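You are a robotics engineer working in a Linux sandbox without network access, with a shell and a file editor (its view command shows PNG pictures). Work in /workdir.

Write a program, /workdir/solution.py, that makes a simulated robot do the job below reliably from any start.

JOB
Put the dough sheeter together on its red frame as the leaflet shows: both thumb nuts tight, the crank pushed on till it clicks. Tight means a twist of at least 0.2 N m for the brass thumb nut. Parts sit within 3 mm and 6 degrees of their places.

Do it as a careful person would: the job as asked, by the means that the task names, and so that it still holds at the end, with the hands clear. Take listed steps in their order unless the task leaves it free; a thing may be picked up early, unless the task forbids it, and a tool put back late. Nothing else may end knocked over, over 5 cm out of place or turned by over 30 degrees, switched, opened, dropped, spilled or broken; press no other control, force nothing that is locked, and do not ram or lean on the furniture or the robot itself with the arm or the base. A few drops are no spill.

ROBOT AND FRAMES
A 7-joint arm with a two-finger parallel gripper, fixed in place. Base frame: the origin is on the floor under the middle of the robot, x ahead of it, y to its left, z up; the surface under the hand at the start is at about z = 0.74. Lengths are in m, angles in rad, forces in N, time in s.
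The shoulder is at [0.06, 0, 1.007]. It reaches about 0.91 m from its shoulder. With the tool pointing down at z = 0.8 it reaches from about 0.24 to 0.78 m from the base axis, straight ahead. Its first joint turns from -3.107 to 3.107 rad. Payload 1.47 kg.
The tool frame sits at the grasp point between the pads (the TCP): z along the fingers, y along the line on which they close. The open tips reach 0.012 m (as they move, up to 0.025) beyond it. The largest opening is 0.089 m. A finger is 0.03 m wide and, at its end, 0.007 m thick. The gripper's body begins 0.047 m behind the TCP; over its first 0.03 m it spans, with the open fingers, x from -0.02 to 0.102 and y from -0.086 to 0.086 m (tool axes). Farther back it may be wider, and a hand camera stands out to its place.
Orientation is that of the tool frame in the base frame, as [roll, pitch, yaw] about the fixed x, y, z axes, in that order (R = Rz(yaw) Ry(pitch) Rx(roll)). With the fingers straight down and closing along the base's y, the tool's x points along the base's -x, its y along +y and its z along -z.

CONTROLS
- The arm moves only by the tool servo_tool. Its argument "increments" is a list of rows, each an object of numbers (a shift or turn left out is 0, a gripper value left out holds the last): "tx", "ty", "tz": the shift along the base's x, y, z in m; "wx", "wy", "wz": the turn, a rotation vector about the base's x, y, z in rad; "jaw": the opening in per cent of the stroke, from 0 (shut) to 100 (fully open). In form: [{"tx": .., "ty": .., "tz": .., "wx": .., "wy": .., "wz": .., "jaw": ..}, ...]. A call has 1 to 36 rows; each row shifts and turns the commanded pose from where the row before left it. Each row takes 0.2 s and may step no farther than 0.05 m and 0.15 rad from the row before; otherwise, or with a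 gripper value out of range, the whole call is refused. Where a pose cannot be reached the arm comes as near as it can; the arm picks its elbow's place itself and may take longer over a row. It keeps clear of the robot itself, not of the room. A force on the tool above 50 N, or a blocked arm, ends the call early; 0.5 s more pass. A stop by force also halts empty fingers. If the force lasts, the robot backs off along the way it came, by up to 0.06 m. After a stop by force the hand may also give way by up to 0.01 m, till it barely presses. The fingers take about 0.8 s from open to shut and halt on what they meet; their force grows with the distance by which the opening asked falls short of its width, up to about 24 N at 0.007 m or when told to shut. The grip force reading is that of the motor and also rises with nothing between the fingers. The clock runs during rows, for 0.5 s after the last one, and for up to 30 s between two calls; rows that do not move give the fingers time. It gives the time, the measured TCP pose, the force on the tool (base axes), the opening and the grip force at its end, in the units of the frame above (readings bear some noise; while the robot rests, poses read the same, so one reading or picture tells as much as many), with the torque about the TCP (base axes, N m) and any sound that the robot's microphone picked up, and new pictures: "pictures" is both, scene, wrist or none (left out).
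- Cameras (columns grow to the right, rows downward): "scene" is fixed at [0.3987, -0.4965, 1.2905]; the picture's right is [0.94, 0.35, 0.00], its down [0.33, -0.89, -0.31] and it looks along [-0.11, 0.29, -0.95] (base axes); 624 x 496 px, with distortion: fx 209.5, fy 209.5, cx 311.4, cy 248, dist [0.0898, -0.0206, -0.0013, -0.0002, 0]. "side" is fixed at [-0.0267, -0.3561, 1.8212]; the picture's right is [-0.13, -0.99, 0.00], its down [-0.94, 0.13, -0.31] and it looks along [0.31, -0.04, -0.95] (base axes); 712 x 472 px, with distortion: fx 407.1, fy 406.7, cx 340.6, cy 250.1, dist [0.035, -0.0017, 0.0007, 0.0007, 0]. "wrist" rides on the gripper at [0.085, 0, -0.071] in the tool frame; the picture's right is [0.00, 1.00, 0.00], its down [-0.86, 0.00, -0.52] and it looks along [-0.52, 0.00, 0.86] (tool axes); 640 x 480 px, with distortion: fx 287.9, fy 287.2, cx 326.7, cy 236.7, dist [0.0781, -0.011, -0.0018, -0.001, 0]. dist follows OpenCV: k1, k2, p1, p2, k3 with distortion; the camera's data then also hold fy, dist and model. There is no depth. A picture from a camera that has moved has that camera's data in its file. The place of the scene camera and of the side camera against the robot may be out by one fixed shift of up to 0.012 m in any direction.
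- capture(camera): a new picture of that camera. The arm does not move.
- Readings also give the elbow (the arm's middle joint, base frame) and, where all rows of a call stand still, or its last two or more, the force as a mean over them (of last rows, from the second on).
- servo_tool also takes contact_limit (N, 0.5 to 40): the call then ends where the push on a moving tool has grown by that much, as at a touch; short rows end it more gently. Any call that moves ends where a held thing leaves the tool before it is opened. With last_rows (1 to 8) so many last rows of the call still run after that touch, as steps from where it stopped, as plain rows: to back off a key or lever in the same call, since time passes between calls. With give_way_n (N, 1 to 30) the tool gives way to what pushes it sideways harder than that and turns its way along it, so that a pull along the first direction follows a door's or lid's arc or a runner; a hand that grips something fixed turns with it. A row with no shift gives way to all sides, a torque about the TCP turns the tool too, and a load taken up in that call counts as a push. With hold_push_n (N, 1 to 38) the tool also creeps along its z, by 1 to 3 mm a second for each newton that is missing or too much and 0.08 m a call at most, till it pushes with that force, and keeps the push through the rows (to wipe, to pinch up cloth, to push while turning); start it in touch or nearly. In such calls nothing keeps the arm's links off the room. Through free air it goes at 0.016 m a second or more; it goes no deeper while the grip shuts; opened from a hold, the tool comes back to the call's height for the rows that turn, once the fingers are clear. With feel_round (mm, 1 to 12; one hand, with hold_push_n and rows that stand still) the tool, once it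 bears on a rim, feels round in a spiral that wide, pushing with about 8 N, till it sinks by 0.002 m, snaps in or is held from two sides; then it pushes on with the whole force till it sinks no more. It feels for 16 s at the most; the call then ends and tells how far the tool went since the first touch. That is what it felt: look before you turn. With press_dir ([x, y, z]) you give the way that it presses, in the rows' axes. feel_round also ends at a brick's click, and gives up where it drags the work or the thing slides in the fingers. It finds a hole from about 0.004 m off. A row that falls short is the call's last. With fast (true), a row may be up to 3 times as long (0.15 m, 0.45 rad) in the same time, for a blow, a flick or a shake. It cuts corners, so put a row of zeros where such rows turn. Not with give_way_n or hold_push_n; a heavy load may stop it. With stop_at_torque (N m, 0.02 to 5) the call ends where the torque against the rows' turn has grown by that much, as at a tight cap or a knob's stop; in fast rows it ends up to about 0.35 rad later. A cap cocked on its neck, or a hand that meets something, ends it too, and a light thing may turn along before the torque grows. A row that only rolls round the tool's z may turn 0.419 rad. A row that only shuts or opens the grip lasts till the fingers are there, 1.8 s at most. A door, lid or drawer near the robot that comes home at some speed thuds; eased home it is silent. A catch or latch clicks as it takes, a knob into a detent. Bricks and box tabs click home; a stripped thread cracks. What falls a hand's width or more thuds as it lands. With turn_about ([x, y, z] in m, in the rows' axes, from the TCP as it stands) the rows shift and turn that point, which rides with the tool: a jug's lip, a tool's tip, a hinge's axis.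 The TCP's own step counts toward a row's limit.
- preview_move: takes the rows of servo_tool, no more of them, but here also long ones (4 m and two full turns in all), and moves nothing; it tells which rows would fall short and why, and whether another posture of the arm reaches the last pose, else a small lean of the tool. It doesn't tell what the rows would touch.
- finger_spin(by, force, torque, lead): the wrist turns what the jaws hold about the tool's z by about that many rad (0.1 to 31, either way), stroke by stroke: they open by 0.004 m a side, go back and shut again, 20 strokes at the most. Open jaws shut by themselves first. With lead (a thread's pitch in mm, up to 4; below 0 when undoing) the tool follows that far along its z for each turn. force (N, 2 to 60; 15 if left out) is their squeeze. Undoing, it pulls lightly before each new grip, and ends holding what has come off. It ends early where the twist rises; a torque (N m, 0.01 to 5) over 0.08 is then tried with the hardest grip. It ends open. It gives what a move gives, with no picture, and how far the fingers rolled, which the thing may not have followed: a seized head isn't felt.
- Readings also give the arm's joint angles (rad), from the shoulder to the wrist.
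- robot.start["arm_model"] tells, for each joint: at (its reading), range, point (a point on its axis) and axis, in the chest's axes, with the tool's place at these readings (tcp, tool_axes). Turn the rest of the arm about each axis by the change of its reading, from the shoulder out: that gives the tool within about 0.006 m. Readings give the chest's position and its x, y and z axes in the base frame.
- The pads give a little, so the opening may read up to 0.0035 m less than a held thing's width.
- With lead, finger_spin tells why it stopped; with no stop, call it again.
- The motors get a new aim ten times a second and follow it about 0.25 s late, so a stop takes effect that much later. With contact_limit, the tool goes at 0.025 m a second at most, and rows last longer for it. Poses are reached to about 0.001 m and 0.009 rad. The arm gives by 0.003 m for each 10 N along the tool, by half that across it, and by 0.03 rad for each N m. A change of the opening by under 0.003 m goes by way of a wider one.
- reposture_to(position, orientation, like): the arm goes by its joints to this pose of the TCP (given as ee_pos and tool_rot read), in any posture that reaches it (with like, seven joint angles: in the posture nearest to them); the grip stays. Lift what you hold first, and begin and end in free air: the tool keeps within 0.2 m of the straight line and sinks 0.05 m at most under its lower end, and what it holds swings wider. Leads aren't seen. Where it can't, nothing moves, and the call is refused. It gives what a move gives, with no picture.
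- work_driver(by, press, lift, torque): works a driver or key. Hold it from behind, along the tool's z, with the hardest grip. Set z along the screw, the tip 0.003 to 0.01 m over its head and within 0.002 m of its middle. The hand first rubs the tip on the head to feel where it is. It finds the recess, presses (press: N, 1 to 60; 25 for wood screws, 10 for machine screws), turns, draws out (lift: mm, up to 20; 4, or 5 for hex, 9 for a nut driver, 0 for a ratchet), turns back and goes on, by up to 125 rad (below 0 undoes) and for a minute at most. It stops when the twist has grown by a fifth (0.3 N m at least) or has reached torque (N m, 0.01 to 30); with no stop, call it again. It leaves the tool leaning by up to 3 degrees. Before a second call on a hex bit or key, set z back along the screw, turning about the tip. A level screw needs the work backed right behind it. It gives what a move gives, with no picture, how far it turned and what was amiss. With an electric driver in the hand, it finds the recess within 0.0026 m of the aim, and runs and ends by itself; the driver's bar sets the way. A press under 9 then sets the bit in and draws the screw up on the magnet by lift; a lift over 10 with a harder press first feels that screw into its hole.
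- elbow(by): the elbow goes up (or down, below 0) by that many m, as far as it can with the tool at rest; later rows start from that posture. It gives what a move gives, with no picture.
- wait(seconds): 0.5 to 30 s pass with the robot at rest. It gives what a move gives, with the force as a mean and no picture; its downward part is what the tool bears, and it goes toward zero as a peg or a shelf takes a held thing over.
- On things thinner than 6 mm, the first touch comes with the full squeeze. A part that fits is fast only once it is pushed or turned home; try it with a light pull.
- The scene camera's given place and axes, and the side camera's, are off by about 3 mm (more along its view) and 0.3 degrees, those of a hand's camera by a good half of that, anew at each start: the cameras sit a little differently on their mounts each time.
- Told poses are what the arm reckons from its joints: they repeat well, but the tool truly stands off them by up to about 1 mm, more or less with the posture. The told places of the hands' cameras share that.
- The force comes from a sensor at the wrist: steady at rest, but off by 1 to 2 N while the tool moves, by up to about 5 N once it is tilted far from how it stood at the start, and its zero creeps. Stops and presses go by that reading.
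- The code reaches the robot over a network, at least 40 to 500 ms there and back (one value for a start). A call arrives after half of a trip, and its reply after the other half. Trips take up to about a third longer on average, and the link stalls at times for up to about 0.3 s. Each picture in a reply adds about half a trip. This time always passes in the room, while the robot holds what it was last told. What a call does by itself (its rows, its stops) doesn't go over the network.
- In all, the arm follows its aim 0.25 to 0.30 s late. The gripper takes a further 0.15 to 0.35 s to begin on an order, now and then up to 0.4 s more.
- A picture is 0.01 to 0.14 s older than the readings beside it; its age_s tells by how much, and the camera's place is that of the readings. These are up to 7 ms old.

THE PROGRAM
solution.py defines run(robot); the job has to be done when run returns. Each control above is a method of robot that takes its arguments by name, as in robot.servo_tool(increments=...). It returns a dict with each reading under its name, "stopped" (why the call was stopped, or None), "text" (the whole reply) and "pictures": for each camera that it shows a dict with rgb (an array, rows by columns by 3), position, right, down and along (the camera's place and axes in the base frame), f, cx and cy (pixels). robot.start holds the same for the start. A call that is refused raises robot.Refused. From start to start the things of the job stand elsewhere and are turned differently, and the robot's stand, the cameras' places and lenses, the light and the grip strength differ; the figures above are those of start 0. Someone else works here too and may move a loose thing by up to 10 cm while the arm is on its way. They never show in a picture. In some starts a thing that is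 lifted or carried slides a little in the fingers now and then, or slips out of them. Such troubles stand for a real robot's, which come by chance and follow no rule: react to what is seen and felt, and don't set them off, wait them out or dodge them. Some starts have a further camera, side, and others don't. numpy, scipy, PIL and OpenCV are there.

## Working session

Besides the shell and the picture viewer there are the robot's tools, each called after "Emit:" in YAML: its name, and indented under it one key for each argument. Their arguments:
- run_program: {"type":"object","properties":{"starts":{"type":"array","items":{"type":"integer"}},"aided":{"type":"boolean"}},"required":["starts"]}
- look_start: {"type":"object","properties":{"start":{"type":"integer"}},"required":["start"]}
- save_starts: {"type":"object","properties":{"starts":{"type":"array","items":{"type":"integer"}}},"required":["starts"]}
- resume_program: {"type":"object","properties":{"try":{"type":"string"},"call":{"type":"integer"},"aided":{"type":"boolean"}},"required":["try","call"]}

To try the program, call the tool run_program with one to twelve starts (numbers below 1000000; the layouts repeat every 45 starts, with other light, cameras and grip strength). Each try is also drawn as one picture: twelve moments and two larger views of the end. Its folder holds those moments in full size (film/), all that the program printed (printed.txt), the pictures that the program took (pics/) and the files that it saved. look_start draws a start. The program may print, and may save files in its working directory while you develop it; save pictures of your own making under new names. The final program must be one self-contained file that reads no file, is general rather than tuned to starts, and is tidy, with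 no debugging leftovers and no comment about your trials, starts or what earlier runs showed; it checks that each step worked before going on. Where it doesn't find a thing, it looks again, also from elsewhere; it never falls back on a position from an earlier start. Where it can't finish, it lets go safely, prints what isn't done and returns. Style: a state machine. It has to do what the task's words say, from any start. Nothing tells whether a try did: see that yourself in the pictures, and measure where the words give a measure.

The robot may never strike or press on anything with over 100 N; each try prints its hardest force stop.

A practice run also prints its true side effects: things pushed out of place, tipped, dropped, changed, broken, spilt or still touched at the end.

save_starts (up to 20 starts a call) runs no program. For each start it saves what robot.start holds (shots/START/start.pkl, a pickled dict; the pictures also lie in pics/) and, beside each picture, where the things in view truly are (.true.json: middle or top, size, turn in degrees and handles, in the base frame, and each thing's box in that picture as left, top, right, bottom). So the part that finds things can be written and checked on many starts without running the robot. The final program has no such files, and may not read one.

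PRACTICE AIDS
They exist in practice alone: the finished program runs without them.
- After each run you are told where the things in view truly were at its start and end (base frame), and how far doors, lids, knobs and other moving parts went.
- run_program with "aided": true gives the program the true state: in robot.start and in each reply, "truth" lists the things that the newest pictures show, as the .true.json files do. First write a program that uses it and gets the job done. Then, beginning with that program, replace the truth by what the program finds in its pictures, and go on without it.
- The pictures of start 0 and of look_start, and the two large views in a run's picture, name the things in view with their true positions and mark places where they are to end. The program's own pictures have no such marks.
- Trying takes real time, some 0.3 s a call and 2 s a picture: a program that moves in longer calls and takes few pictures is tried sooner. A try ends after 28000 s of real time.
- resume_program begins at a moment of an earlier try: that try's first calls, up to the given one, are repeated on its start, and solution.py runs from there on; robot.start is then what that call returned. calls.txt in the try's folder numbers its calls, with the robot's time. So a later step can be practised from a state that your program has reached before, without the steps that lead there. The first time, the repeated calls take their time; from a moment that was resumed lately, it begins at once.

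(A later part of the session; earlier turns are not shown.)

```bash
cd /workdir; cat tmp/far.txt | tail -n +2; n=$(grep -n "== choose crank" runs/046_start27/log.txt | head -1 | cut -d: -f1); grep sides runs/046_start27/log.txt; tail -n +$n runs/046_start27/log.txt | cut -c1-230 | head -70; grep -h "swing" runs/0[34]*/log.txt | cut -c1-150
```

```text
24 0.02 0 0.663 cru2.8/0/0 whi1.9/0/0 !white block, choose: the hand finds no way to take it LOST short 0 81s
24 0.0 1.57 0.643 cru2.0/0/0 whi1.6/0/0 whi2.6/0/0 lon1.6/10/10 blu0.6/0/0 blu1.7/0/0 sho1.3/10/10 whi2.5/0/0 whi2.5/0/0 fee0.8/0/0 fee1.2/0/0 top*2.1/10/10 top1.0/0/0 thu0.1/0/0 thu1.1/10/10 cra*5.7/0/0 cra5.4/40/50 !the sheeter is put together short 0 66s
25 0.05 0 0.644 cru3.0/0/0 whi2.3/0/0 whi3.5/10/10 lon1.2/0/12 blu0.6/0/0 blu1.7/0/0 sho0.4/10/10 whi3.0/10/10 whi3.0/0/0 fee0.8/0/0 fee2.5/0/0 top0.5/0/0 thu0.0/0/0 thu1.1/10/10 cra6.7/40/50 !the sheeter is put together short 0 177s
25 0.04 1.57 0.634 cru2.9/0/0 whi2.3/10/10 !white block, choose: the hand finds no way to take it LOST short 0 356s
0 0.08 0 0.633 cru3.3/0/0 whi1.5/0/0 whi1.9/0/0 lon1.3/0/12 blu0.7/10/10 blu2.0/0/0 sho0.1/0/0 whi2.5/0/0 whi2.5/0/0 fee0.8/0/0 fee1.1/0/0 top2.4/10/10 thu0.4/10/10 thu0.8/10/10 cra4.8/40/50 !the sheeter is put together short 0 64s
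3 0.11 0 0.636 cru2.6/0/0 whi2.9/10/10 whi4.1/20/20 lon0.7/0/12 blu0.7/10/10 blu1.9/20/20 sho0.1/0/0 whi2.4/20/20 whi3.4/20/20 fee0.8/0/0 fee1.2/0/0 top0.2/0/0 thu0.0/0/0 thu1.7/20/20 cra7.8/30/60 !the sheeter is put together short 0 122s
21 0.11 0 0.646 cru3.1/0/0 whi1.5/0/0 whi6.2/0/0 lon1.9/10/10 blu0.7/10/10 blu0.7/0/0 sho0.2/0/0 whi2.5/0/0 whi3.2/0/0 fee0.8/0/0 fee2.9/0/0 top4.8/30/30 thu0.0/0/0 thu0.0/0/0 cra5.8/30/60 !the sheeter is put together short 0 104s
23 0.1 0.8 0.642 cru3.9/0/0 whi2.0/0/0 whi4.2/0/0 lon1.1/10/16 blu0.9/10/10 blu1.5/0/0 sho0.1/0/0 whi2.5/0/0 whi3.3/20/20 fee0.8/0/0 fee1.0/0/0 top1.9/10/10 thu0.2/10/10 thu0.6/10/10 cra5.8/30/60 !the sheeter is put together short 0 117s
24 0.02 0.8 0.663 cru2.7/0/0 whi1.6/0/0 whi*4.0/10/10 whi3.7/30/30 lon1.1/10/16 blu0.7/0/0 blu2.6/30/30 sho1.2/10/10 whi2.4/20/20 whi*5.3/0/0 whi3.4/30/30 fee0.8/0/0 fee1.1/0/0 top*2.0/10/10 top0.9/0/0 thu0.1/0/0 thu2.1/20/20 cra*7.1/0/0 cra6.8/40/50 !the sheeter is put together short 0 190s
24 0.02 -0.6 0.663 cru2.3/0/0 whi2.1/0/0 whi4.6/30/30 lon1.3/10/16 blu0.6/0/0 blu2.1/10/10 sho1.2/10/10 whi2.5/0/0 whi2.8/10/10 fee0.8/0/0 fee0.9/0/0 top*2.1/10/10 top0.9/0/0 thu0.1/0/0 thu1.3/10/10 cra*5.9/0/0 cra5.6/40/50 !the sheeter is put together short 0 132s
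   sides [  inf 12.58]
== choose crank cpu616 MB471
   plan 15.5 grasp 0.0 pick 0.8 tilt 30 open 38 place 13.1 tilt 60
== approach crank cpu618 MB471
   #356 t1455.6 servo9  [ 484.6 -165.2  863.3] F [-0.2  0.   0.3] M [-0.01 -0.04 -0.02] w38.9 q357 [ 0.01 -0.16 -0.26] el 1.25  
   #357 t1456.7 servo2  [ 485.5 -164.4  863.6] F [-0.5  0.1  0.2] M [-0.02 -0.06 -0.01] w38.9 q357 [ 0.01 -0.15 -0.25] el 1.25 PIC 
   look 0.55 [ 0.7  -0.2  -0.02 -0.01  0.07 -3.68]
   plan 15.5 grasp 0.0 pick 0.9 tilt 30 open 38 place 13.1 tilt 60
== grasp crank cpu618 MB471
   #358 t1458.2 servo1  [ 485.1 -165.2  844.2] F [-0.3 -0.3  0.6] M [ 0.01 -0.07 -0.03] w38.9 q357 [ 0.01 -0.15 -0.25] el 1.24  
   #359 t1461.7 servo14 {'contact_limit': 8} [ 484.6 -165.   776.3] F [ 0.  -0.5  0.3] M [ 0.   -0.04 -0.04] w38.9 q357 [ 0.01 -0.16 -0.23] el 1.22  
   #360 t1463.2 servo1  [ 484.4 -164.9  776.3] F [-0.1  0.2  0.2] M [-0.01 -0.03  0.  ] w21.9 q357 [ 0.   -0.16 -0.22] el 1.22  
   #361 t1465.3 servo7  [ 484.9 -164.8  816.3] F [-0.1  0.  -0.6] M [-0.02 -0.02 -0.01] w21.9 q357 [ 0.   -0.16 -0.24] el 1.23 PIC 
== carry crank cpu618 MB471
   held 0.46 [-0.29 -0.16 -0.27  2.03 -0.02  0.04] [0.46 0.39 0.39 0.34 0.33]
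   #362 t1470.7 servo20  [ 453.9 -263.5  826.5] F [-0.3  0.8 -0.6] M [-0.2  -0.08 -0.01] w21.9 q357 [ 0.39  0.37 -2.47] el 1.16 PIC 
   #363 t1471.9 elbow0 {'by': 0.3} [ 454.4 -263.1  826.4] F [-0.4  1.1 -0.7] M [-0.2  -0.08 -0.02] w21.9 q357 [ 0.21  0.47 -2.54] el 1.16  out of reach, approached as far as the arm can: row 1
== set_down crank cpu619 MB471
   #364 t1472.8 servo1  [ 454.4 -262.9  826.3] F [-0.6  0.6 -0.4] M [-0.2  -0.09 -0.04] w21.9 q357 [ 0.21  0.47 -2.54] el 1.16 PIC 
   held 0.45 [ 0.09 -0.08  0.1  -0.38  0.22 -1.34] [0.45 0.39 0.32 0.38 0.27]
   #365 t1477.4 servo19 {'contact_limit': 3} [ 454.2 -263.   781.2] F [-0.7  0.9  0.4] M [-0.15 -0.1  -0.04] w21.9 q357 [ 0.21  0.46 -2.58] el 1.14  stopped in row 18: TOUCH
== release crank cpu619 MB471
   #366 t1478.7 servo3 {'give_way_n': 2} [ 454.2 -263.   781.2] F [-0.5  0.7  0. ] M [-0.13 -0.1  -0.04] w21.9 q357 [ 0.21  0.46 -2.58] el 1.14  
   #367 t1480.0 servo1  [ 454.2 -263.   781.2] F [-0.7  0.8  0.1] M [-0.17 -0.11 -0.06] w35.9 q357 [ 0.21  0.46 -2.58] el 1.14  
   #368 t1482.1 servo6  [ 454.3 -262.9  821.3] F [-0.5  0.7  0. ] M [-0.16 -0.1  -0.03] w35.9 q357 [ 0.22  0.47 -2.54] el 1.16  
   #369 t1484.0 servo6  [ 454.6 -262.9  930.8] F [-0.5  1.   0. ] M [-0.18 -0.09 -0.02] w35.9 q357 [ 0.25  0.51 -2.44] el 1.2  
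== choose crank cpu619 MB471
   plan 6.9 grasp 0.0 pick 0.4 tilt 20 open 38 place 6.5 tilt 20
== approach crank cpu619 MB471
   #370 t1490.2 servo27  [ 454.1 -254.6  862.6] F [-0.4  0.2  0.2] M [-0.07 -0.06  0.  ] w38.1 q357 [-0.27  0.38  0.66] el 1.27  
   #371 t1491.3 servo2  [ 454.1 -254.9  862.5] F [-0.3  0.2  0.1] M [-0.06 -0.06  0.  ] w38.1 q357 [-0.27  0.38  0.65] el 1.27 PIC 
   look 0.5 [-0.   -0.17 -0.84 -4.01 -0.09  0.1 ]
   plan 6.9 grasp 0.0 pick 0.4 tilt 20 open 38 place 6.5 tilt 20
== grasp crank cpu621 MB471
   #372 t1493.8 servo1  [ 454.4 -253.9  842.1] F [-0.3  0.3  0.3] M [-0.08 -0.06  0.  ] w38.1 q357 [-0.26  0.39  0.64] el 1.27  
   #373 t1496.7 servo11 {'contact_limit': 8} [ 455.4 -253.9  789.2] F [-0.5  0.1  0.4] M [-0.06 -0.09 -0.01] w38.1 q357 [-0.24  0.44  0.58] el 1.25  
   #374 t1498.2 servo1  [ 455.3 -253.9  789.5] F [-0.8  0.6  0.6] M [-0.11 -0.09 -0.02] w21.9 q357 [-0.24  0.44  0.58] el 1.25  
   #375 t1500.2 servo7  [ 454.8 -254.5  830.1] F [-0.5  0.4 -0.5] M [-0.1  -0.08 -0.01] w21.9 q357 [-0.26  0.4   0.62] el 1.26 PIC 
== carry crank cpu621 MB471
   held 0.51 [-0.41  0.09 -0.39  2.14 -0.14 -1.65] [0.51 0.46 0.48 0.47 0.46]
!! crank, carry: the arm finds no way to fold
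== recover crank cpu621 MB471
   #376 t1505.8 servo21  [ 353.7 -260.8  829.2] F [-0.5  0.4 -0.3] M [-0.11 -0.1   0.  ] w21.9 q357 [-0.34  0.33  0.5 ] el 1.29  
   #377 t1507.9 servo7  [ 354.  -260.8  929.7] F [-0.5  0.1 -0.7] M [-0.04 -0.09 -0.01] w21.9 q357 [-0.36  0.23  0.62] el 1.3  
== carry crank cpu621 MB471
   #378 t1508.8 servo1  [ 354.  -260.7  930.5] F [-0.5  0.3 -0.5] M [-0.09 -0.08  0.  ] w21.9 q357 [-0.36  0.23  0.62] el 1.3 PIC 
   held 0.49 [-0.12  0.19 -0.12  1.41 -0.09 -2.35] [0.49 0.44 0.46 0.44 0.4 ]
!! crank, carry: the arm finds no way to fold
== recover crank cpu622 MB471
   #379 t1511.2 servo5  [ 332.4 -262.   930.2] F [-0.7  0.2 -0.1] M [-0.09 -0.12 -0.03] w21.9 q357 [-0.38  0.2   0.6 ] el 1.3  
   #380 t1512.1 servo1  [ 332.7 -262.   930.2] F [-0.7  0.2 -0.3] M [-0.08 -0.12 -0.03] w21.9 q357 [-0.38  0.2   0.6 ] el 1.3  
== carry crank cpu622 MB471
   #381 t1513.0 servo1  [ 332.6 -262.   930.2] F [-0.5  0.5 -0.4] M [-0.11 -0.1  -0.01] w21.9 q357 [-0.38  0.2   0.6 ] el 1.3 PIC 
   held 0.48 [ 0.03 -0.12  0.02  0.89 -0.06 -1.07] [0.48 0.47 0.45 0.43 0.42]
   #382 t1516.2 servo10  [ 452.1 -256.   826. ] F [-0.7  0.5 -0.4] M [-0.1  -0.12  0.  ] w21.9 q357 [-0.21  0.14  0.09] el 1.25 PIC 
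== set_down crank cpu623 MB471
   held 0.51 [-0.01  0.09  0.01  0.12  0.01  0.29] [0.51 0.45 0.48 0.46 0.45]
   #383 t1520.5 servo18 {'contact_limit': 3} [ 452.4 -256.   789.5] F [-0.5  0.   0.9] M [-0.05 -0.1  -0.02] w21.9 q357 [-0.2   0.17  0.07] el 1.24  stopped in row 16: TOUCH
== release crank cpu623 MB471
   #384 t1521.8 servo3 {'give_way_n': 2} [ 452.4 -256.   789.5] F [-0.5  0.   0.5] M [-0.04 -0.09 -0.01] w21.9 q357 [-0.2   0.17  0.07] el 1.24  
   #385 t1523.1 servo1  [ 452.4 -256.   789.4] F [-0.6  0.   0.5] M [-0.04 -0.1  -0.02] w35.9 q357 [-0.2   0.17  0.07] el 1.24  
   #386 t1525.0 servo6  [ 451.9 -256.2  829.5] F [-0.6  0.1  0.3] M [-0.05 -0.1   0.  ] w35.9 q357 [-0.21  0.15  0.09] el 1.25  
   #387 t1526.9 servo6  [ 451.9 -255.8  929.9] F [-0.6  0.3  0.3] M [-0.07 -0.1  -0.01] w35.9 q357 [-0.23  0.12  0.12] el 1.27  
== choose crank cpu623 MB471
   plan 6.9 grasp 0.0 pick 0.4 tilt 20 open 38 place 6.5 tilt 20
== approach crank cpu623 MB471
   #388 t1528.5 servo4  [ 451.7 -256.1  862.8] F [-0.5  0.6  0.3] M [-0.11 -0.09  0.01] w38.3 q357 [-0.22  0.14  0.09] el 1.26  
   #389 t1529.6 servo2  [ 451.7 -256.1  863.1] F [-0.6  0.4  0.3] M [-0.09 -0.1   0.01] w38.3 q357 [-0.22  0.14  0.09] el 1.26 PIC 
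   look 0.47 [  0.01  -0.49   0.81 -13.52   0.03   0.19]
   plan 6.9 grasp 0.0 pick 0.4 tilt 20 open 38 place 6.5 tilt 20
== grasp crank cpu624 MB471
     swing 0.7 0.04 [ 0.54 -0.21  0.27  1.96  0.05  1.39 -0.05] [ -230.84   -66.49  -108.24  -896.57   253.89 -2453.94]
     swing -0.7 0.04 [-0.06 -0.23 -0.43  1.97 -0.1   1.38  0.09] [ -230.34   -66.06  -108.13  -889.78   254.8  -2455.46]
     swing 1.0 0.04 [ 0.69 -0.22  0.41  1.96  0.09  1.39 -0.08] [ -230.55   -66.3   -107.82  -896.93   252.44 -2452.41]
     swing -1.0 0.04 [-0.2  -0.25 -0.58  1.96 -0.13  1.39  0.11] [ -230.96   -65.52  -107.61  -892.46   244.06 -2458.02]
     swing 1.3 0.04 [ 0.88 -0.24  0.5   1.96  0.11  1.39 -0.09] [ -230.06   -66.43  -108.1   -895.27   262.   -2452.58]
     swing -1.3 0.04 [-1.   -0.2  -0.14  1.96 -0.02  1.39  0.02] [ -230.87   -65.91  -107.42  -892.42   244.46 -2451.42]
     swing 0.7 0.02 [ 0.13 -0.26  0.63  1.96  0.15  1.39 -0.13] [ -230.64   -66.03  -107.49  -892.22   260.66 -2456.77]
     swing -0.7 0.02 [-0.47 -0.2  -0.07  1.96 -0.01  1.38  0.01] [ -231.03   -66.86  -107.55  -889.68   245.55 -2451.52]
     swing 1.0 0.02 [ 0.77 -0.21  0.34  1.96  0.06  1.39 -0.07] [ -231.62   -66.85  -107.32  -901.09   259.08 -2459.94]
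     swing -1.0 0.02 [-0.14 -0.25 -0.63  1.96 -0.14  1.4   0.13] [ -230.62   -67.26  -107.5   -892.26   248.11 -2448.84]
     swing 1.3 0.02 [ 0.92 -0.23  0.46  1.96  0.1   1.38 -0.09] [ -230.79   -66.57  -107.36  -889.36   253.55 -2455.38]
     swing -1.3 0.02 [-0.6  -0.23 -0.49  1.96 -0.12  1.39  0.1 ] [ -230.26   -65.87  -107.68  -892.58   257.8  -2456.11]
     swing 0.7 0.04 [ 1.23 -0.3   0.05  2.91 -2.21  0.45 -0.55] [-0.43 -0.16  0.05  2.22 -3.34 -2.81]
     swing 0.7 0.02 [ 1.09  0.48  0.11  2.9   0.21 -1.29  0.01] [ 0.05 -0.29 -0.01  0.78 -2.17  5.11]
     swing -0.7 0.04 [-0.3  -0.45 -0.12  2.91 -3.01  0.02 -0.2 ] [-0.21  0.56  0.45 -0.64  0.13  3.52]
     swing 0.7 0.04 [ 0.99 -0.44  0.03  2.95 -2.3   0.1  -0.73] [-0.05 -0.12  0.71  1.26 -3.87  1.02]
     swing 0.7 0.04 [ 1.47 -0.46  0.01  3.06 -1.83  0.58 -0.7 ] [-0.    0.5   0.32 -2.56 -1.34  0.86]
     swing 0.7 0.04 [ 1.09 -0.41  0.02  2.98 -2.8   0.31 -0.23] [ 0.25 -0.29  0.01 -0.72 -3.34  0.73]
     swing 0.7 0.04 [ 1.29 -0.3  -0.29  2.87 -3.07  0.32 -0.15] [ 0.01 -0.07  0.15 -2.21 -1.34  2.83]
     swing 0.7 0.02 [ 0.95  0.48 -0.02  2.99 -0.15 -1.38 -0.05] [ 0.4  -0.59  0.99  0.42 -3.19 -2.33]
     swing -0.7 0.04 [-1.11 -0.26 -0.04  2.9   1.31  0.89  0.66] [ 0.33  0.25 -0.23 -2.02 -1.35  4.67]
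     swing 0.7 0.04 [ 1.61 -0.11  0.06  2.75 -1.45  0.81 -0.67] [-1.05 -0.17  0.32 -1.94 -1.34 -0.3 ]
     swing 0.7 [ 0.96 -0.33  0.01  2.7  -2.95 -0.26 -0.26] [ 0.39 -0.32 -0.34 -5.89 -1.4  -0.52]
     swing 0.7 [ 0.94 -0.46  0.07  2.94 -1.95  0.07 -1.07] [ 0.11 -0.23  0.31  4.94  0.12 -3.16]
     swing 0.7 [ 1.09 -0.3  -0.08  2.72 -3.06 -0.03 -0.12] [ 0.36 -0.05 -0.03 -0.69  1.13  1.08]
     swing 0.7 [ 1.16 -0.2   0.07  2.75 -2.16  0.4  -0.63] [-0.01 -0.22 -0.45 -1.77 -0.34 -2.82]
     swing 0.7 [ 1.56 -0.13 -0.54  2.62 -3.06  0.24 -0.15] [ 0.13  0.02 -0.15 -2.52  1.66  0.91]
     swing -0.7 [-0.99 -0.31 -0.04  2.88  1.41  0.8   0.77] [-0.02  0.42  0.19  4.25 -5.33  3.21]
     swing 0.7 [0.51 0.05 0.23 2.5  1.77 0.55 0.79] [ 0.04 -0.5  -0.35  2.04 -0.34  3.05]
     swing 0.7 [ 1.79  0.16  0.05  2.34 -1.    1.13 -0.71] [-0.13  0.17 -0.31  1.54  0.66  0.95]
   swing 0.7 [ 0.6  -0.11  0.05  2.63  3.01  0.26  0.1 ] [-0.08 -0.44 -0.46  1.09  2.13  1.26]
   swing 0.7 [ 0.13 -0.25  0.6   1.96  0.14  1.39 -0.13] [-177.62    1.   -126.47 1270.21   81.44 2749.99]
   swing -0.7 [-0.47 -0.2  -0.09  1.96 -0.02  1.38  0.02] [-177.15    1.18 -126.57 1276.84   79.26 2749.85]
   swing 1.0 [ 0.68 -0.22  0.39  1.96  0.08  1.39 -0.07] [-177.74    1.17 -126.64 1281.14   76.63 2751.87]
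   swing -1.0 [-0.22 -0.25 -0.58  1.96 -0.13  1.39  0.11] [-177.92    1.57 -126.59 1275.28   87.36 2745.81]
   swing 1.3 [ 0.8  -0.24  0.55  1.96  0.13  1.39 -0.11] [-177.41    1.25 -126.26 1275.43   81.21 2753.53]
   swing -1.3 [-0.38 -0.27 -0.69  1.96 -0.18  1.4   0.15] [-177.48    1.69 -127.27 1276.7    81.26 2749.33]
   swing 0.7 [ 0.51 -0.22  0.28  1.97  0.06  1.38 -0.05] [-177.5     1.33 -123.13 1290.97   80.13 2745.19]
   swing -0.7 [-0.09 -0.22 -0.43  1.96 -0.1   1.39  0.08] [-177.99    1.65 -122.21 1292.67   77.99 2738.86]
   swing 1.0 [ 0.66 -0.22  0.4   1.96  0.09  1.39 -0.08] [-178.06    1.56 -122.45 1296.39   90.19 2744.53]
   swing -1.0 [-0.23 -0.24 -0.57  1.96 -0.14  1.39  0.13] [-177.16    1.57 -122.75 1296.05   65.56 2746.7 ]
   swing 1.3 [ 0.79 -0.24  0.55  1.96  0.13  1.4  -0.11] [-177.93    1.27 -122.76 1302.05   87.45 2745.87]
   swing -1.3 [-0.38 -0.27 -0.7   1.96 -0.18  1.4   0.15] [-178.09    1.84 -122.56 1290.71   82.3  2741.13]
   swing 0.7 [ 0.46 -0.21  0.32  1.96  0.07  1.39 -0.06] [-179.55    2.75 -126.8  1275.9    79.43 2745.95]
   swing -0.7 [-0.2  -0.22 -0.34  1.96 -0.07  1.38  0.07] [-180.16    3.21 -126.08 1268.54   76.84 2748.56]
   swing 1.0 [ 0.58 -0.23  0.48  1.95  0.11  1.4  -0.1 ] [-179.53    2.97 -126.83 1283.19   87.13 2742.52]
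   swing -1.0 [-0.35 -0.23 -0.46  1.96 -0.11  1.39  0.09] [-179.84    2.86 -126.31 1266.18   80.93 2740.06]
   swing 1.3 [ 0.69 -0.26  0.64  1.95  0.15  1.4  -0.13] [-180.4     2.99 -126.41 1279.01   73.   2746.15]
   swing -1.3 [-0.51 -0.24 -0.58  1.95 -0.14  1.4   0.12] [-180.73    2.47 -126.18 1276.81   73.46 2735.23]
   swing 0.7 [ 0.82 -0.18 -0.01  2.71 -2.81  0.27 -0.25] [-0.35 -0.04 -0.53 -1.93  2.57  0.82]
   swing 0.7 [ 1.59 -0.15 -0.01  2.74 -1.33  0.87 -0.73] [ 0.37 -0.16 -0.27  1.56 -1.08  3.02]
   swing 0.7 0.0 [ 0.4  -0.22  0.42  1.95  0.1   1.4  -0.08] [-196.36   24.42 -114.27  983.43  153.94 2682.05]
   swing 0.7 -0.3 [ 0.97 -0.44  0.01  2.94 -1.42  0.43 -1.16] [-0.14  0.01 -0.21  1.08  3.2   2.38]
   swing 0.7 0.0 [ 0.06 -0.25  0.59  1.96  0.14  1.4  -0.13] [-176.98   12.82 -133.45  992.97  132.8  2726.28]
   swing 0.7 -0.3 [ 0.77 -0.31  0.02  2.84 -1.55  0.37 -1.11] [ 0.63  1.23  0.04 -1.71  1.92 -1.44]
   swing 0.7 0.0 [ 0.34 -0.22  0.43  1.96  0.09  1.39 -0.08] [-170.31    2.87 -136.42 1251.82  114.73 2677.82]
   swing 0.7 -0.3 [ 0.34 -0.22  0.43  1.96  0.09  1.39 -0.08] [-170.04    4.07 -136.88 1132.17  279.8  2421.23]
   swing 0.7 -0.55 [ 1.03 -0.08  0.04  2.67 -1.6   0.69 -0.75] [-0.02  0.92  0.4  -0.01 -1.07  2.08]
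   swing 0.7 0.3 [ 0.22 -0.22  0.38  1.97  0.08  1.38 -0.07] [ -164.96    -0.08  -142.27 -1192.22   201.65 -2557.76]
   swing 0.7 0.55 [ 0.22 -0.22  0.37  1.96  0.08  1.38 -0.07] [ -166.44     0.49  -143.01 -1091.91   330.35 -2338.72]
   swing -0.7 0.3 [-0.41 -0.21 -0.31  1.96 -0.06  1.39  0.06] [ -166.23    -0.49  -142.32 -1188.61   199.46 -2548.07]
   swing -0.7 0.55 [-0.41 -0.21 -0.31  1.96 -0.06  1.39  0.06] [ -166.5      0.21  -143.09 -1089.09   325.91 -2333.02]
   swing 1.0 0.3 [ 0.38 -0.23  0.5   1.96  0.11  1.39 -0.1 ] [ -166.32    -0.29  -142.68 -1196.19   200.57 -2555.62]
   swing 1.0 0.55 [ 0.38 -0.23  0.5   1.96  0.11  1.39 -0.1 ] [ -166.52    -0.03  -142.6  -1094.     328.63 -2339.69]
   swing -1.0 0.3 [-0.98 -0.11 -0.12  2.68  2.29  0.38  0.54] [ 0.06 -0.09  0.84  0.17 -1.81 -2.62]
   swing 0.7 0.0 [-0.25 -0.21  0.28  1.96  0.05  1.39 -0.05] [-185.86    6.79 -120.19 1207.61  187.53 2595.5 ]
   swing 0.7 -0.3 [ 0.22 -0.19  0.03  2.78 -1.78  0.59 -0.74] [ 0.68  1.41  0.47 -0.09  0.96 -0.88]
   swing 0.7 0.0 [ 0.36 -0.22  0.34  1.96  0.07  1.38 -0.06] [-191.71    6.44 -111.02 1267.17   74.28 2731.79]
   swing 0.7 -0.3 [ 0.36 -0.22  0.34  1.96  0.08  1.38 -0.07] [-189.42   17.09 -113.21 1153.98  261.42 2478.68]
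   swing 0.7 -0.55 [ 0.9  -0.21  0.08  2.8  -1.66  0.64 -0.74] [ 0.32 -0.11  0.23 -1.47  1.34 -0.82]
   swing 0.7 0.0 [-0.16 -0.21  0.2   1.96  0.04  1.38 -0.03] [-186.17    7.21 -119.98 1204.57  186.75 2595.01]
   swing 0.7 -0.3 [ 0.24 -0.19  0.02  2.78 -1.78  0.6  -0.73] [ 0.54  1.05  0.46  1.61 -1.02  0.3 ]
   swing 0.7 0.0 [ 0.39 -0.21 -0.29  1.96 -0.06  1.38  0.05] [-183.67    6.89 -118.88 1206.63  192.9  2601.1 ]
   swing 0.7 -0.3 [ 0.39 -0.2  -0.29  1.95 -0.07  1.39  0.05] [-181.21   15.54 -121.25 1086.68  336.93 2329.64]
   swing 0.7 -0.55 [ 0.38 -0.12 -0.01  2.7  -1.45  0.78 -0.76] [ 0.39 -0.25 -0.36  1.18  1.62  0.31]
   swing 0.7 0.0 [ 1.84  0.21 -0.    2.38 -2.3   0.61  2.67] [-1.34  0.13 -0.35 -2.67  0.76  0.75]
   swing 0.7 0.0 [ 1.39  0.41  0.05  2.85 -0.01 -1.16 -0.03] [ 0.12  0.25  1.43 -2.98  0.8   1.17]
   swing 0.7 0.0 [ 0.4  -0.22  0.28  1.97  0.06  1.38 -0.06] [-160.08   -3.1  -147.87 1233.78  143.14 2660.18]
   swing 0.7 -0.3 [ 0.68 -0.08  0.16  2.66 -1.93  0.5  -0.7 ] [ 0.16  0.01  1.38 -1.33  2.53  1.95]
   swing 0.7 0.0 [ 1.8   0.22  0.04  2.37 -2.31  0.61  2.67] [-0.8   0.38  0.7   3.08  3.05  2.16]
```

Emit:
save_starts:
  starts: [26,27,28,29,30,31]

```text
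shots/26: start.pkl, pics/000_scene.true.json, pics/000_wrist.true.json, pics/000_side.true.json
shots/27: start.pkl, pics/000_scene.true.json, pics/000_wrist.true.json, pics/000_side.true.json
shots/28: start.pkl, pics/000_scene.true.json, pics/000_wrist.true.json, pics/000_side.true.json
shots/29: start.pkl, pics/000_scene.true.json, pics/000_wrist.true.json, pics/000_side.true.json
shots/30: start.pkl, pics/000_scene.true.json, pics/000_wrist.true.json, pics/000_side.true.json
shots/31: start.pkl, pics/000_scene.true.json, pics/000_wrist.true.json, pics/000_side.true.json
```

```bash
cd /workdir; wc -l src/*; cat src/g_plan.py
```

```text
    92 src/a_head.py
   113 src/b_shape.py
    95 src/c_models.py
   305 src/d_vision.py
   331 src/e_scene.py
   201 src/f_arm.py
   284 src/g_plan.py
   702 src/h_job.py
  2123 total


# ---------------------------------------------------------------- grasps and ways

Grasp = collections.namedtuple("Grasp", "pose width cost")
Goal = collections.namedtuple("Goal", "pose cost seat", defaults=(0.0, None))
Reach = collections.namedtuple("Reach", "cost tool goal opening")
Plan = collections.namedtuple("Plan", "cost grasp pick place")

MOST_TILT = np.radians(66)
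# How far a way rises over its lower end, and how far it draws in toward the robot.
DETOURS = ((0, 0), (0.03, 0), (0.06, 0), (0.1, 0), (0.14, 0), (0.06, 0.15), (0.12, 0.15), (0.18, 0), (0.18, 0.15),
           (0.24, 0.2))


def pinches(centre, turn, width, bites, slides=(0,), cost=0.0, tilts=range(-180, 180, 10)):
    """Grasps that close along the turned y at centre, from all round that line; lengths in mm.

    The tips reach past the centre by a bite. Earlier bites and short slides are preferred.
    """
    line = shift(*np.multiply(centre, MM)) @ turn
    return [Grasp(line @ shift(slide * MM) @ rot_y(tilt) @ DOWN @ side @ shift(z=bite * MM - fingertip(width * MM)),
                  width * MM, cost + 0.3 * rank + (slide / 25) ** 2)
            for rank, bite in enumerate(bites) for slide in slides for side in (np.eye(4), HALF_TURN)
            for tilt in np.radians(tilts)]


def roller_pinches(middle):
    return [grasp for bites, slides, cost in (((10,), (0, -12, 12), 0), ((10,), (-26, 26), 1.5), ((4, 2), (0, -26, 26), 2))
            for grasp in pinches((middle, 0, 0), STRAIGHT, 30, bites, slides, cost, range(-60, 61, 10))]


GRASPS = {
    TRAY: pinches((0, 0, 9), STRAIGHT, 34.7, (5.5,), (0, -15, 15, -28, 28)),
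    WHITE: pinches((0, 0, 10), ACROSS, 21.1, (6, 3, 0, -2), (0, -6, 6, -15, 15)),
    BLUE: pinches((0, 0, 15.75), ACROSS, 21.1, (3, -1, -4), (0, -6, 6)),
    DRIVE: roller_pinches(2),
    IDLER: roller_pinches(0),
    FEED: pinches((63.5, 0, 74), ACROSS, 3, (6,), (0, -6, 6)) + pinches((0, 0, 58), STRAIGHT, 53, (7,)),
    BRIDGE: pinches((0, 0, 19), STRAIGHT, 18, (8,), (0, -10, 10)) + pinches((0, 0, 19), STRAIGHT, 18, (2,), cost=2),
    NUT: pinches((0, 0, 11), STRAIGHT, 25.7, (7, 3, 0)),
    CRANK: pinches((18, 0, 21), STRAIGHT, 22, (7,)),
}
REGRASPS = {
    TRAY: pinches((40, 0, 9), STRAIGHT, 34.7, (6,)) + pinches((-40, 0, 9), STRAIGHT, 34.7, (6,))
    + pinches((40, 0, 9), ON_SIDE, 17.9, (8,)) + pinches((-40, 0, 9), ON_SIDE, 17.9, (8,))
    + pinches((0, 0, 9), STRAIGHT, 34.7, (1, -2), cost=1),
    WHITE: pinches((0, 0, 10), STRAIGHT, 33.8, (3, 0)) + pinches((0, 0, 10), ON_SIDE, 19.8, (3, 0)),
    BLUE: pinches((0, 0, 15.75), STRAIGHT, 33.8, (3, 0)) + pinches((0, 0, 15.75), ON_SIDE, 31.3, (3, 0)),
    FEED: pinches((63.5, 15, 68), ACROSS, 3, (4,)) + pinches((63.5, -15, 68), ACROSS, 3, (4,))
    + pinches((63.5, 0, 22), ACROSS, 3, (4,)) + pinches((45, 0, 58), STRAIGHT, 53, (7,))
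    + pinches((63.5, 0, 74), ACROSS, 3, (1,), (0, -14, 14), cost=1),
    BRIDGE: pinches((0, 0, 4), STRAIGHT, 63.8, (3,), (0, -45, 45), 0.5) + pinches((0, 0, 19), ACROSS, 68, (6, 0, -3)),
    NUT: pinches((0, 0, 8), ON_SIDE, 16.1, (4, 0)) + pinches((0, 0, 0.3), STRAIGHT, 25.7, (7,), tilts=(125,))
    + pinches((0, 0, 13), STRAIGHT, 25.7, (3.5,), tilts=(35,)) + pinches((0, 0, 15), STRAIGHT, 25.7, (5,), tilts=(55,)),
    CRANK: pinches((40.2, 0, 46), STRAIGHT, 18, (6,)) + pinches((40.2, 0, 46), ACROSS, 18, (5, 2))
    + pinches((20, 0, 12.7), ACROSS, 61, (4,)),
}
ROLLS = [rot_x(a) for a in np.radians([0, -12, 12, -24, 24, -34, 34])]
LOOK_ALIKES = {
    TRAY: [STRAIGHT, HALF_TURN], WHITE: [STRAIGHT, HALF_TURN], FEED: [STRAIGHT, HALF_TURN],
    BLUE: [flip @ turn for flip in (STRAIGHT, shift(z=0.0315) @ UPSIDE_DOWN) for turn in (STRAIGHT, HALF_TURN)],
    BRIDGE: [STRAIGHT, HALF_TURN], CRANK: [STRAIGHT], DRIVE: ROLLS,
    IDLER: ROLLS + [HALF_TURN @ roll for roll in ROLLS], NUT: [rot_z(a) for a in np.arange(12) * np.pi / 6],
}


def tilt_of(tool):
    return np.arccos(np.clip(-tool[..., 2, 2], -1, 1))


def way_out(goal):
    """The direction from which a thing goes to its goal: from above, or along its axis where that lies level."""
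    return goal.pose[:3, 2] if goal.seat is not None and abs(goal.seat[2, 2]) < 0.5 else UP


def before(tool, goal):
    """A tool pose that lies on the way to a goal."""
    if way_out(goal) is not UP:
        return moved(tool, 0.025 * way_out(goal))
    return moved(tool, max(0.08, 0 if goal.seat is None else TABLE_Z + 0.2 - tool[2, 3]) * UP)


class Planner:
    """Chooses grasps and ways that the arm reaches and that keep the hand clear."""

    def __init__(self, chain, scene):
        self.chain, self.scene = chain, scene
        self.spurned, self.squeeze = [], 0.0
        self.column = Shape([rod(2, (0, 0), [(0, 60), (400, 60)], 12), box((-200, 100), (-130, 130), (-40, 10))], 10)
        self.column_pose = shift(*chain.shoulder[:2], TABLE_Z)

    def obstacles(self, but=None):
        return self.scene.placed(but) + [(self.column, self.column_pose)]

    def posture_costs(self, tools, goals):
        """How awkward each tool pose is for the arm; endless where it, or the way to it, is out of reach."""
        tools, on_frame = np.array(tools), goals[0].seat is not None
        both, reached = self.chain.solve([*tools, *map(before, tools, goals)])
        q, reached = both[:len(tools)], reached.reshape(2, -1).all(axis=0)
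        bend = both[:, 3].reshape(2, -1).min(axis=0)
        wrist = tools[:, :3, 3] - 0.25 * tools[:, :3, 2] - self.chain.shoulder
        near = np.linalg.norm(wrist[:, :2], axis=1)
        cost = (3 * tilt_of(tools) ** 2 + 0.6 * (q[:, 6] / 2) ** 4 + ramp(-bend, -0.95, -0.72)
                + 4 * ramp(-near, -0.24, -0.08) + 0.5 * (q[:, 4] / 1.5) ** 2 + 3.3 * ramp(-q[:, 5], -0.7, -0.12))
        easy = (q[:, 5] > 0.35) & (np.abs(q[:, 4]) < 2.0) & (np.abs(q[:, 6]) < 2.7)
        return np.where(reached & (easy & (near > 0.16) | on_frame & (q[:, 3] > FOLDED)), cost, np.inf)

    def crowding(self, tools, opening, obstacles, least, floor, slack=0.0):
        """A cost for how near the hand comes to things at these poses; endless where it would touch."""
        cost = 0.0
        for shape, needed, wanted, height in ((fingers_at(opening), least, 0.005, floor), (HAND_BODY, 0.004, 0.016, 0.012)):
            room = wanted
            for tool in tools:
                if lowest(shape, tool) < TABLE_Z + height - slack:
                    return np.inf
                for other, place in obstacles:
                    room = min(room, gap(shape, tool, other, place, wanted))
                    if room < needed - slack:
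                        return np.inf
            cost += 1.5 * ((wanted - room) / (wanted - needed)) ** 2
        return cost

    def pick_cost(self, tool, grasp, part, others):
        """The cost of coming down round the part and closing on it alone, and the opening for that."""
        closed = fingers_at(grasp.width)
        if any(gap(closed, tool, other, place, 0.001) < 0.001 - self.squeeze / 3 for other, place in others):
            return np.inf, None
        way = [moved(tool, height * UP) for height in (0, 0.015, 0.04, 0.08)]
        spares = [(0.016, 0), (0.008, 0.7)] + [(0.004, 1.2)] * (self.squeeze > 0)
        return min((self.crowding(way, grasp.width + spare, others + [part], 0.0015 - self.squeeze, 0.0025) + cost,
                    grasp.width + spare) for spare, cost in spares)

    def place_cost(self, tool, goal, grasp, obstacles, slack=0.0):
        """The cost of letting go and drawing back, and the opening for that."""
        way = [moved(tool, length * way_out(goal)) for length in (0, 0.015, 0.04)]
        return min((self.crowding(way, grasp.width + spare, obstacles, 0.0005, 0.0, slack) + cost, grasp.width + spare)
                   for spare, cost in ((0.014, 0), (0.008, 0.3), (0.004, 0.8)))

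    def reaches(self, grasps, goals, slack=0.0):
        """For each grasp, the (cost, tool, goal) that the arm reaches with the part at a goal, cheapest first."""
        places, table = np.array([goal.pose for goal in goals]), [[] for _ in grasps]
        options = []
        for n, grasp in enumerate(grasps):
            tools = places @ grasp.pose
            corners = np.vstack([fingers_at(grasp.width).corners, HAND_BODY.corners])
            heights = (tools[:, 2, :3] @ corners.T).min(axis=1) + tools[:, 2, 3] - TABLE_Z
            options += [(n, tools[k], goals[k]) for k in np.flatnonzero((tilt_of(tools) < MOST_TILT) & (heights > -slack))]
        costs = self.posture_costs([o[1] for o in options], [o[2] for o in options]) if options else []
        for (n, tool, goal), cost in zip(options, costs):
            if np.isfinite(cost):
                table[n].append((cost + goal.cost, tool, goal))
        return [sorted(row, key=first) for row in table]

    def cheapest(self, row, judge, budget):
        best = Reach(budget, None, None, None)
        for cost, tool, goal in row:
            if cost < best.cost:
                extra, opening = judge(tool, goal)
                if cost + extra < best.cost:
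                    best = Reach(cost + extra, tool, goal, opening)
        return best

    def placing(self, thing, grasp, goals, slack=0.0, others=None):
        """The best reach to one of the goals with the thing held so, or None."""
        others = others or self.obstacles(thing)
        row = self.reaches([grasp], goals, slack)[0]
        place = self.cheapest(row, lambda tool, goal: self.place_cost(tool, goal, grasp, others, slack), np.inf)
        return place if place.goal else None

    def transfer(self, thing, start, goals, budget=np.inf):
        """The best plan to take the thing from the pose start to one of the goals, or None."""
        kind, others = thing.kind, self.obstacles(thing)
        grasps = GRASPS[kind] + (REGRASPS.get(kind, []) if goals[0].seat is None else [])
        picks = self.reaches(grasps, [Goal(start @ turn) for turn in LOOK_ALIKES[kind]])
        usable = [n for n, row in enumerate(picks) if row]
        places = dict(zip(usable, self.reaches([grasps[n] for n in usable], goals)))
        floors = {n: grasps[n].cost + picks[n][0][0] + places[n][0][0] for n in usable if places[n]}
        best = None
        for n in sorted(floors, key=floors.get):
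            grasp = grasps[n]
            if floors[n] >= budget:
                break
            cost = grasp.cost + sum(1.5 for other in self.spurned if other is grasp)
            pick = self.cheapest(picks[n], lambda tool, goal: self.pick_cost(tool, grasp, (kind.shape, goal.pose), others),
                                 budget - cost - places[n][0][0])
            if pick.goal is None:
                continue
            place = self.cheapest(places[n], lambda tool, goal: self.place_cost(tool, goal, grasp, others),
                                  budget - cost - pick.cost)
            if place.goal:
                budget = cost + pick.cost + place.cost
                best = Plan(budget, grasp, pick, place)
        return best

    def free_spots(self, thing):
        """Spots of the table in easy reach, those with the most room round them first."""
        inland = cv2.distanceTransform(self.scene.top, cv2.DIST_L2, 5) * MAP_CELL
        bare = cv2.distanceTransform(self.scene.bare, cv2.DIST_L2, 5) * MAP_CELL
        rows, columns = np.nonzero((np.minimum(inland - 0.04, bare - 0.005) > thing.shape.radius)[::6, ::6])
        spots = np.c_[MAP_CORNER + np.c_[columns, rows] * 6 * MAP_CELL, np.full(len(rows), TABLE_Z + 0.01)]
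        away = np.linalg.norm((spots - self.chain.shoulder)[:, :2], axis=1)
        room = np.min([np.linalg.norm((spots[:, None] - apply(t.pose, t.shape.probes[::3]))[..., :2], axis=2).min(axis=1)
                       for t in self.scene.things if t is not thing], axis=0) - thing.shape.radius
        merit = np.minimum(room, 0.1) - 0.3 * np.abs(away - 0.47) - 0.05 * np.linalg.norm(spots - thing.middle, axis=1)
        chosen = []
        for n in np.argsort(-merit):
            apart = all(np.linalg.norm(spots[n] - other) > 0.09 for other in chosen)
            if apart and room[n] > 0.015 and 0.28 < away[n] < 0.68:
                chosen.append(spots[n])
        return chosen[:4]

    def stages(self, kind, spot, turns=(STRAIGHT,)):
        """Goals for setting a thing down at a spot."""
        return [Goal(shift(*spot[:2]) @ rot_z(yaw) @ lying @ turn, 0.0 if lying is kind.tumbled[0] else 1.0)
                for lying in kind.tumbled for turn in turns
                for yaw in np.arange(0, kind.span_of_yaws(lying) + 0.001, np.pi / 4)]

    def staging(self, thing, goals):
        """A plan to set the thing down where it is fewer moves from a goal, or None."""
        kind = thing.kind
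        for most_moves in (1, 3):
            for spot in self.free_spots(thing):
                waiting, onward = self.stages(kind, spot), goals
                for _ in range(most_moves):
                    plans = [self.transfer(thing, stage.pose, onward) for stage in waiting]
                    onward = [Goal(stage.pose @ turn, stage.cost + plan.cost)
                              for stage, plan in zip(waiting, plans) if plan for turn in LOOK_ALIKES[kind]]
                    waiting = [stage for stage, plan in zip(waiting, plans) if not plan]
                    if not onward:
                        break
                    plan = self.transfer(thing, thing.pose, onward)
                    if plan:
                        return plan
        return None

    def best_plan(self, things, goals):
        """The best (thing, plan) to take one of the things to a goal, or else to a spot from which it gets there."""
        best = things[0], None
        for thing in things:
            plan = self.transfer(thing, thing.pose, goals, best[1].cost if best[1] else np.inf)
            best = (thing, plan) if plan else best
        plans = [] if best[1] else [(thing, self.staging(thing, goals)) for thing in things]
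        return min([item for item in plans if item[1]], key=lambda item: item[1].cost, default=best)

    def clear(self, tools, shapes, obstacles, room):
        """Whether the shapes (each with its pose in tool axes) keep this room at all the tool poses."""
        return all(lowest(shape, tool @ held) > TABLE_Z + room
                   and all(gap(shape, tool @ held, other, place, room) >= room for other, place in obstacles)
                   for tool in tools for shape, held in shapes)

    def route(self, start, target, shapes, obstacles):
        """Poses from start up, across and to the target or a point above it, clear of all things; or None."""
        for room, (rise, pull) in itertools.product((0.018, 0.007), DETOURS):
            level = min(start[2, 3], target[2, 3]) + rise
            if rise >= 0.1:
                level = max(level, start[2, 3], target[2, 3])
            ends = [moved(T, max(0, level - T[2, 3]) * UP) for T in (start, target)]
            inner = [moved(T, pull * unit((self.chain.shoulder - T[:3, 3]) * [1, 1, 0])) for T in ends
                     if pull and np.linalg.norm((self.chain.shoulder - T[:3, 3])[:2]) > 0.33 + pull]
            postures = self.chain.solve([ends[0]] + inner + [ends[1]])[0]
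            path = [postures[:1]]
            for a, b in zip(postures, postures[1:]):
                tools = self.chain.forward(np.linspace(a, b, 30))[0]
                length = np.linalg.norm(np.diff(tools[:, :3, 3], axis=0), axis=1).sum()
                turn = sum(np.linalg.norm(rotvec_of(inv(p) @ q)) for p, q in zip(tools, tools[1:]))
                path.append(np.linspace(a, b, 2 + int(max(length / 0.037, turn / 0.13)))[1:])
            tools = self.chain.forward(np.vstack(path))[0]
            if self.clear(np.roll(tools, len(tools) // 2, axis=0), shapes, obstacles, room):
                return list(tools)
        return None

    def lowered(self, tools, start, target, shapes, obstacles):
        """The same way, only as high as things demand, so that what slips from the fingers does not fall far."""
        floor, heights = min(start[2, 3], target[2, 3]), []
        for tool in tools:
            lower = moved(tool, -0.015 * UP)
            while lower[2, 3] > floor and self.clear([lower], shapes, obstacles, 0.025):
                lower = moved(lower, -0.015 * UP)
            heights.append(lower[2, 3] + 0.015)
        heights = [start[2, 3], *heights, target[2, 3]]
        way = [moved(tool, (max(heights[n:n + 3]) - tool[2, 3]) * UP) for n, tool in enumerate(tools)]
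        postures, reached = self.chain.solve(way)
        return way if reached.all() and np.abs(np.diff(postures, axis=0)).max(initial=0) < 0.7 else tools
```

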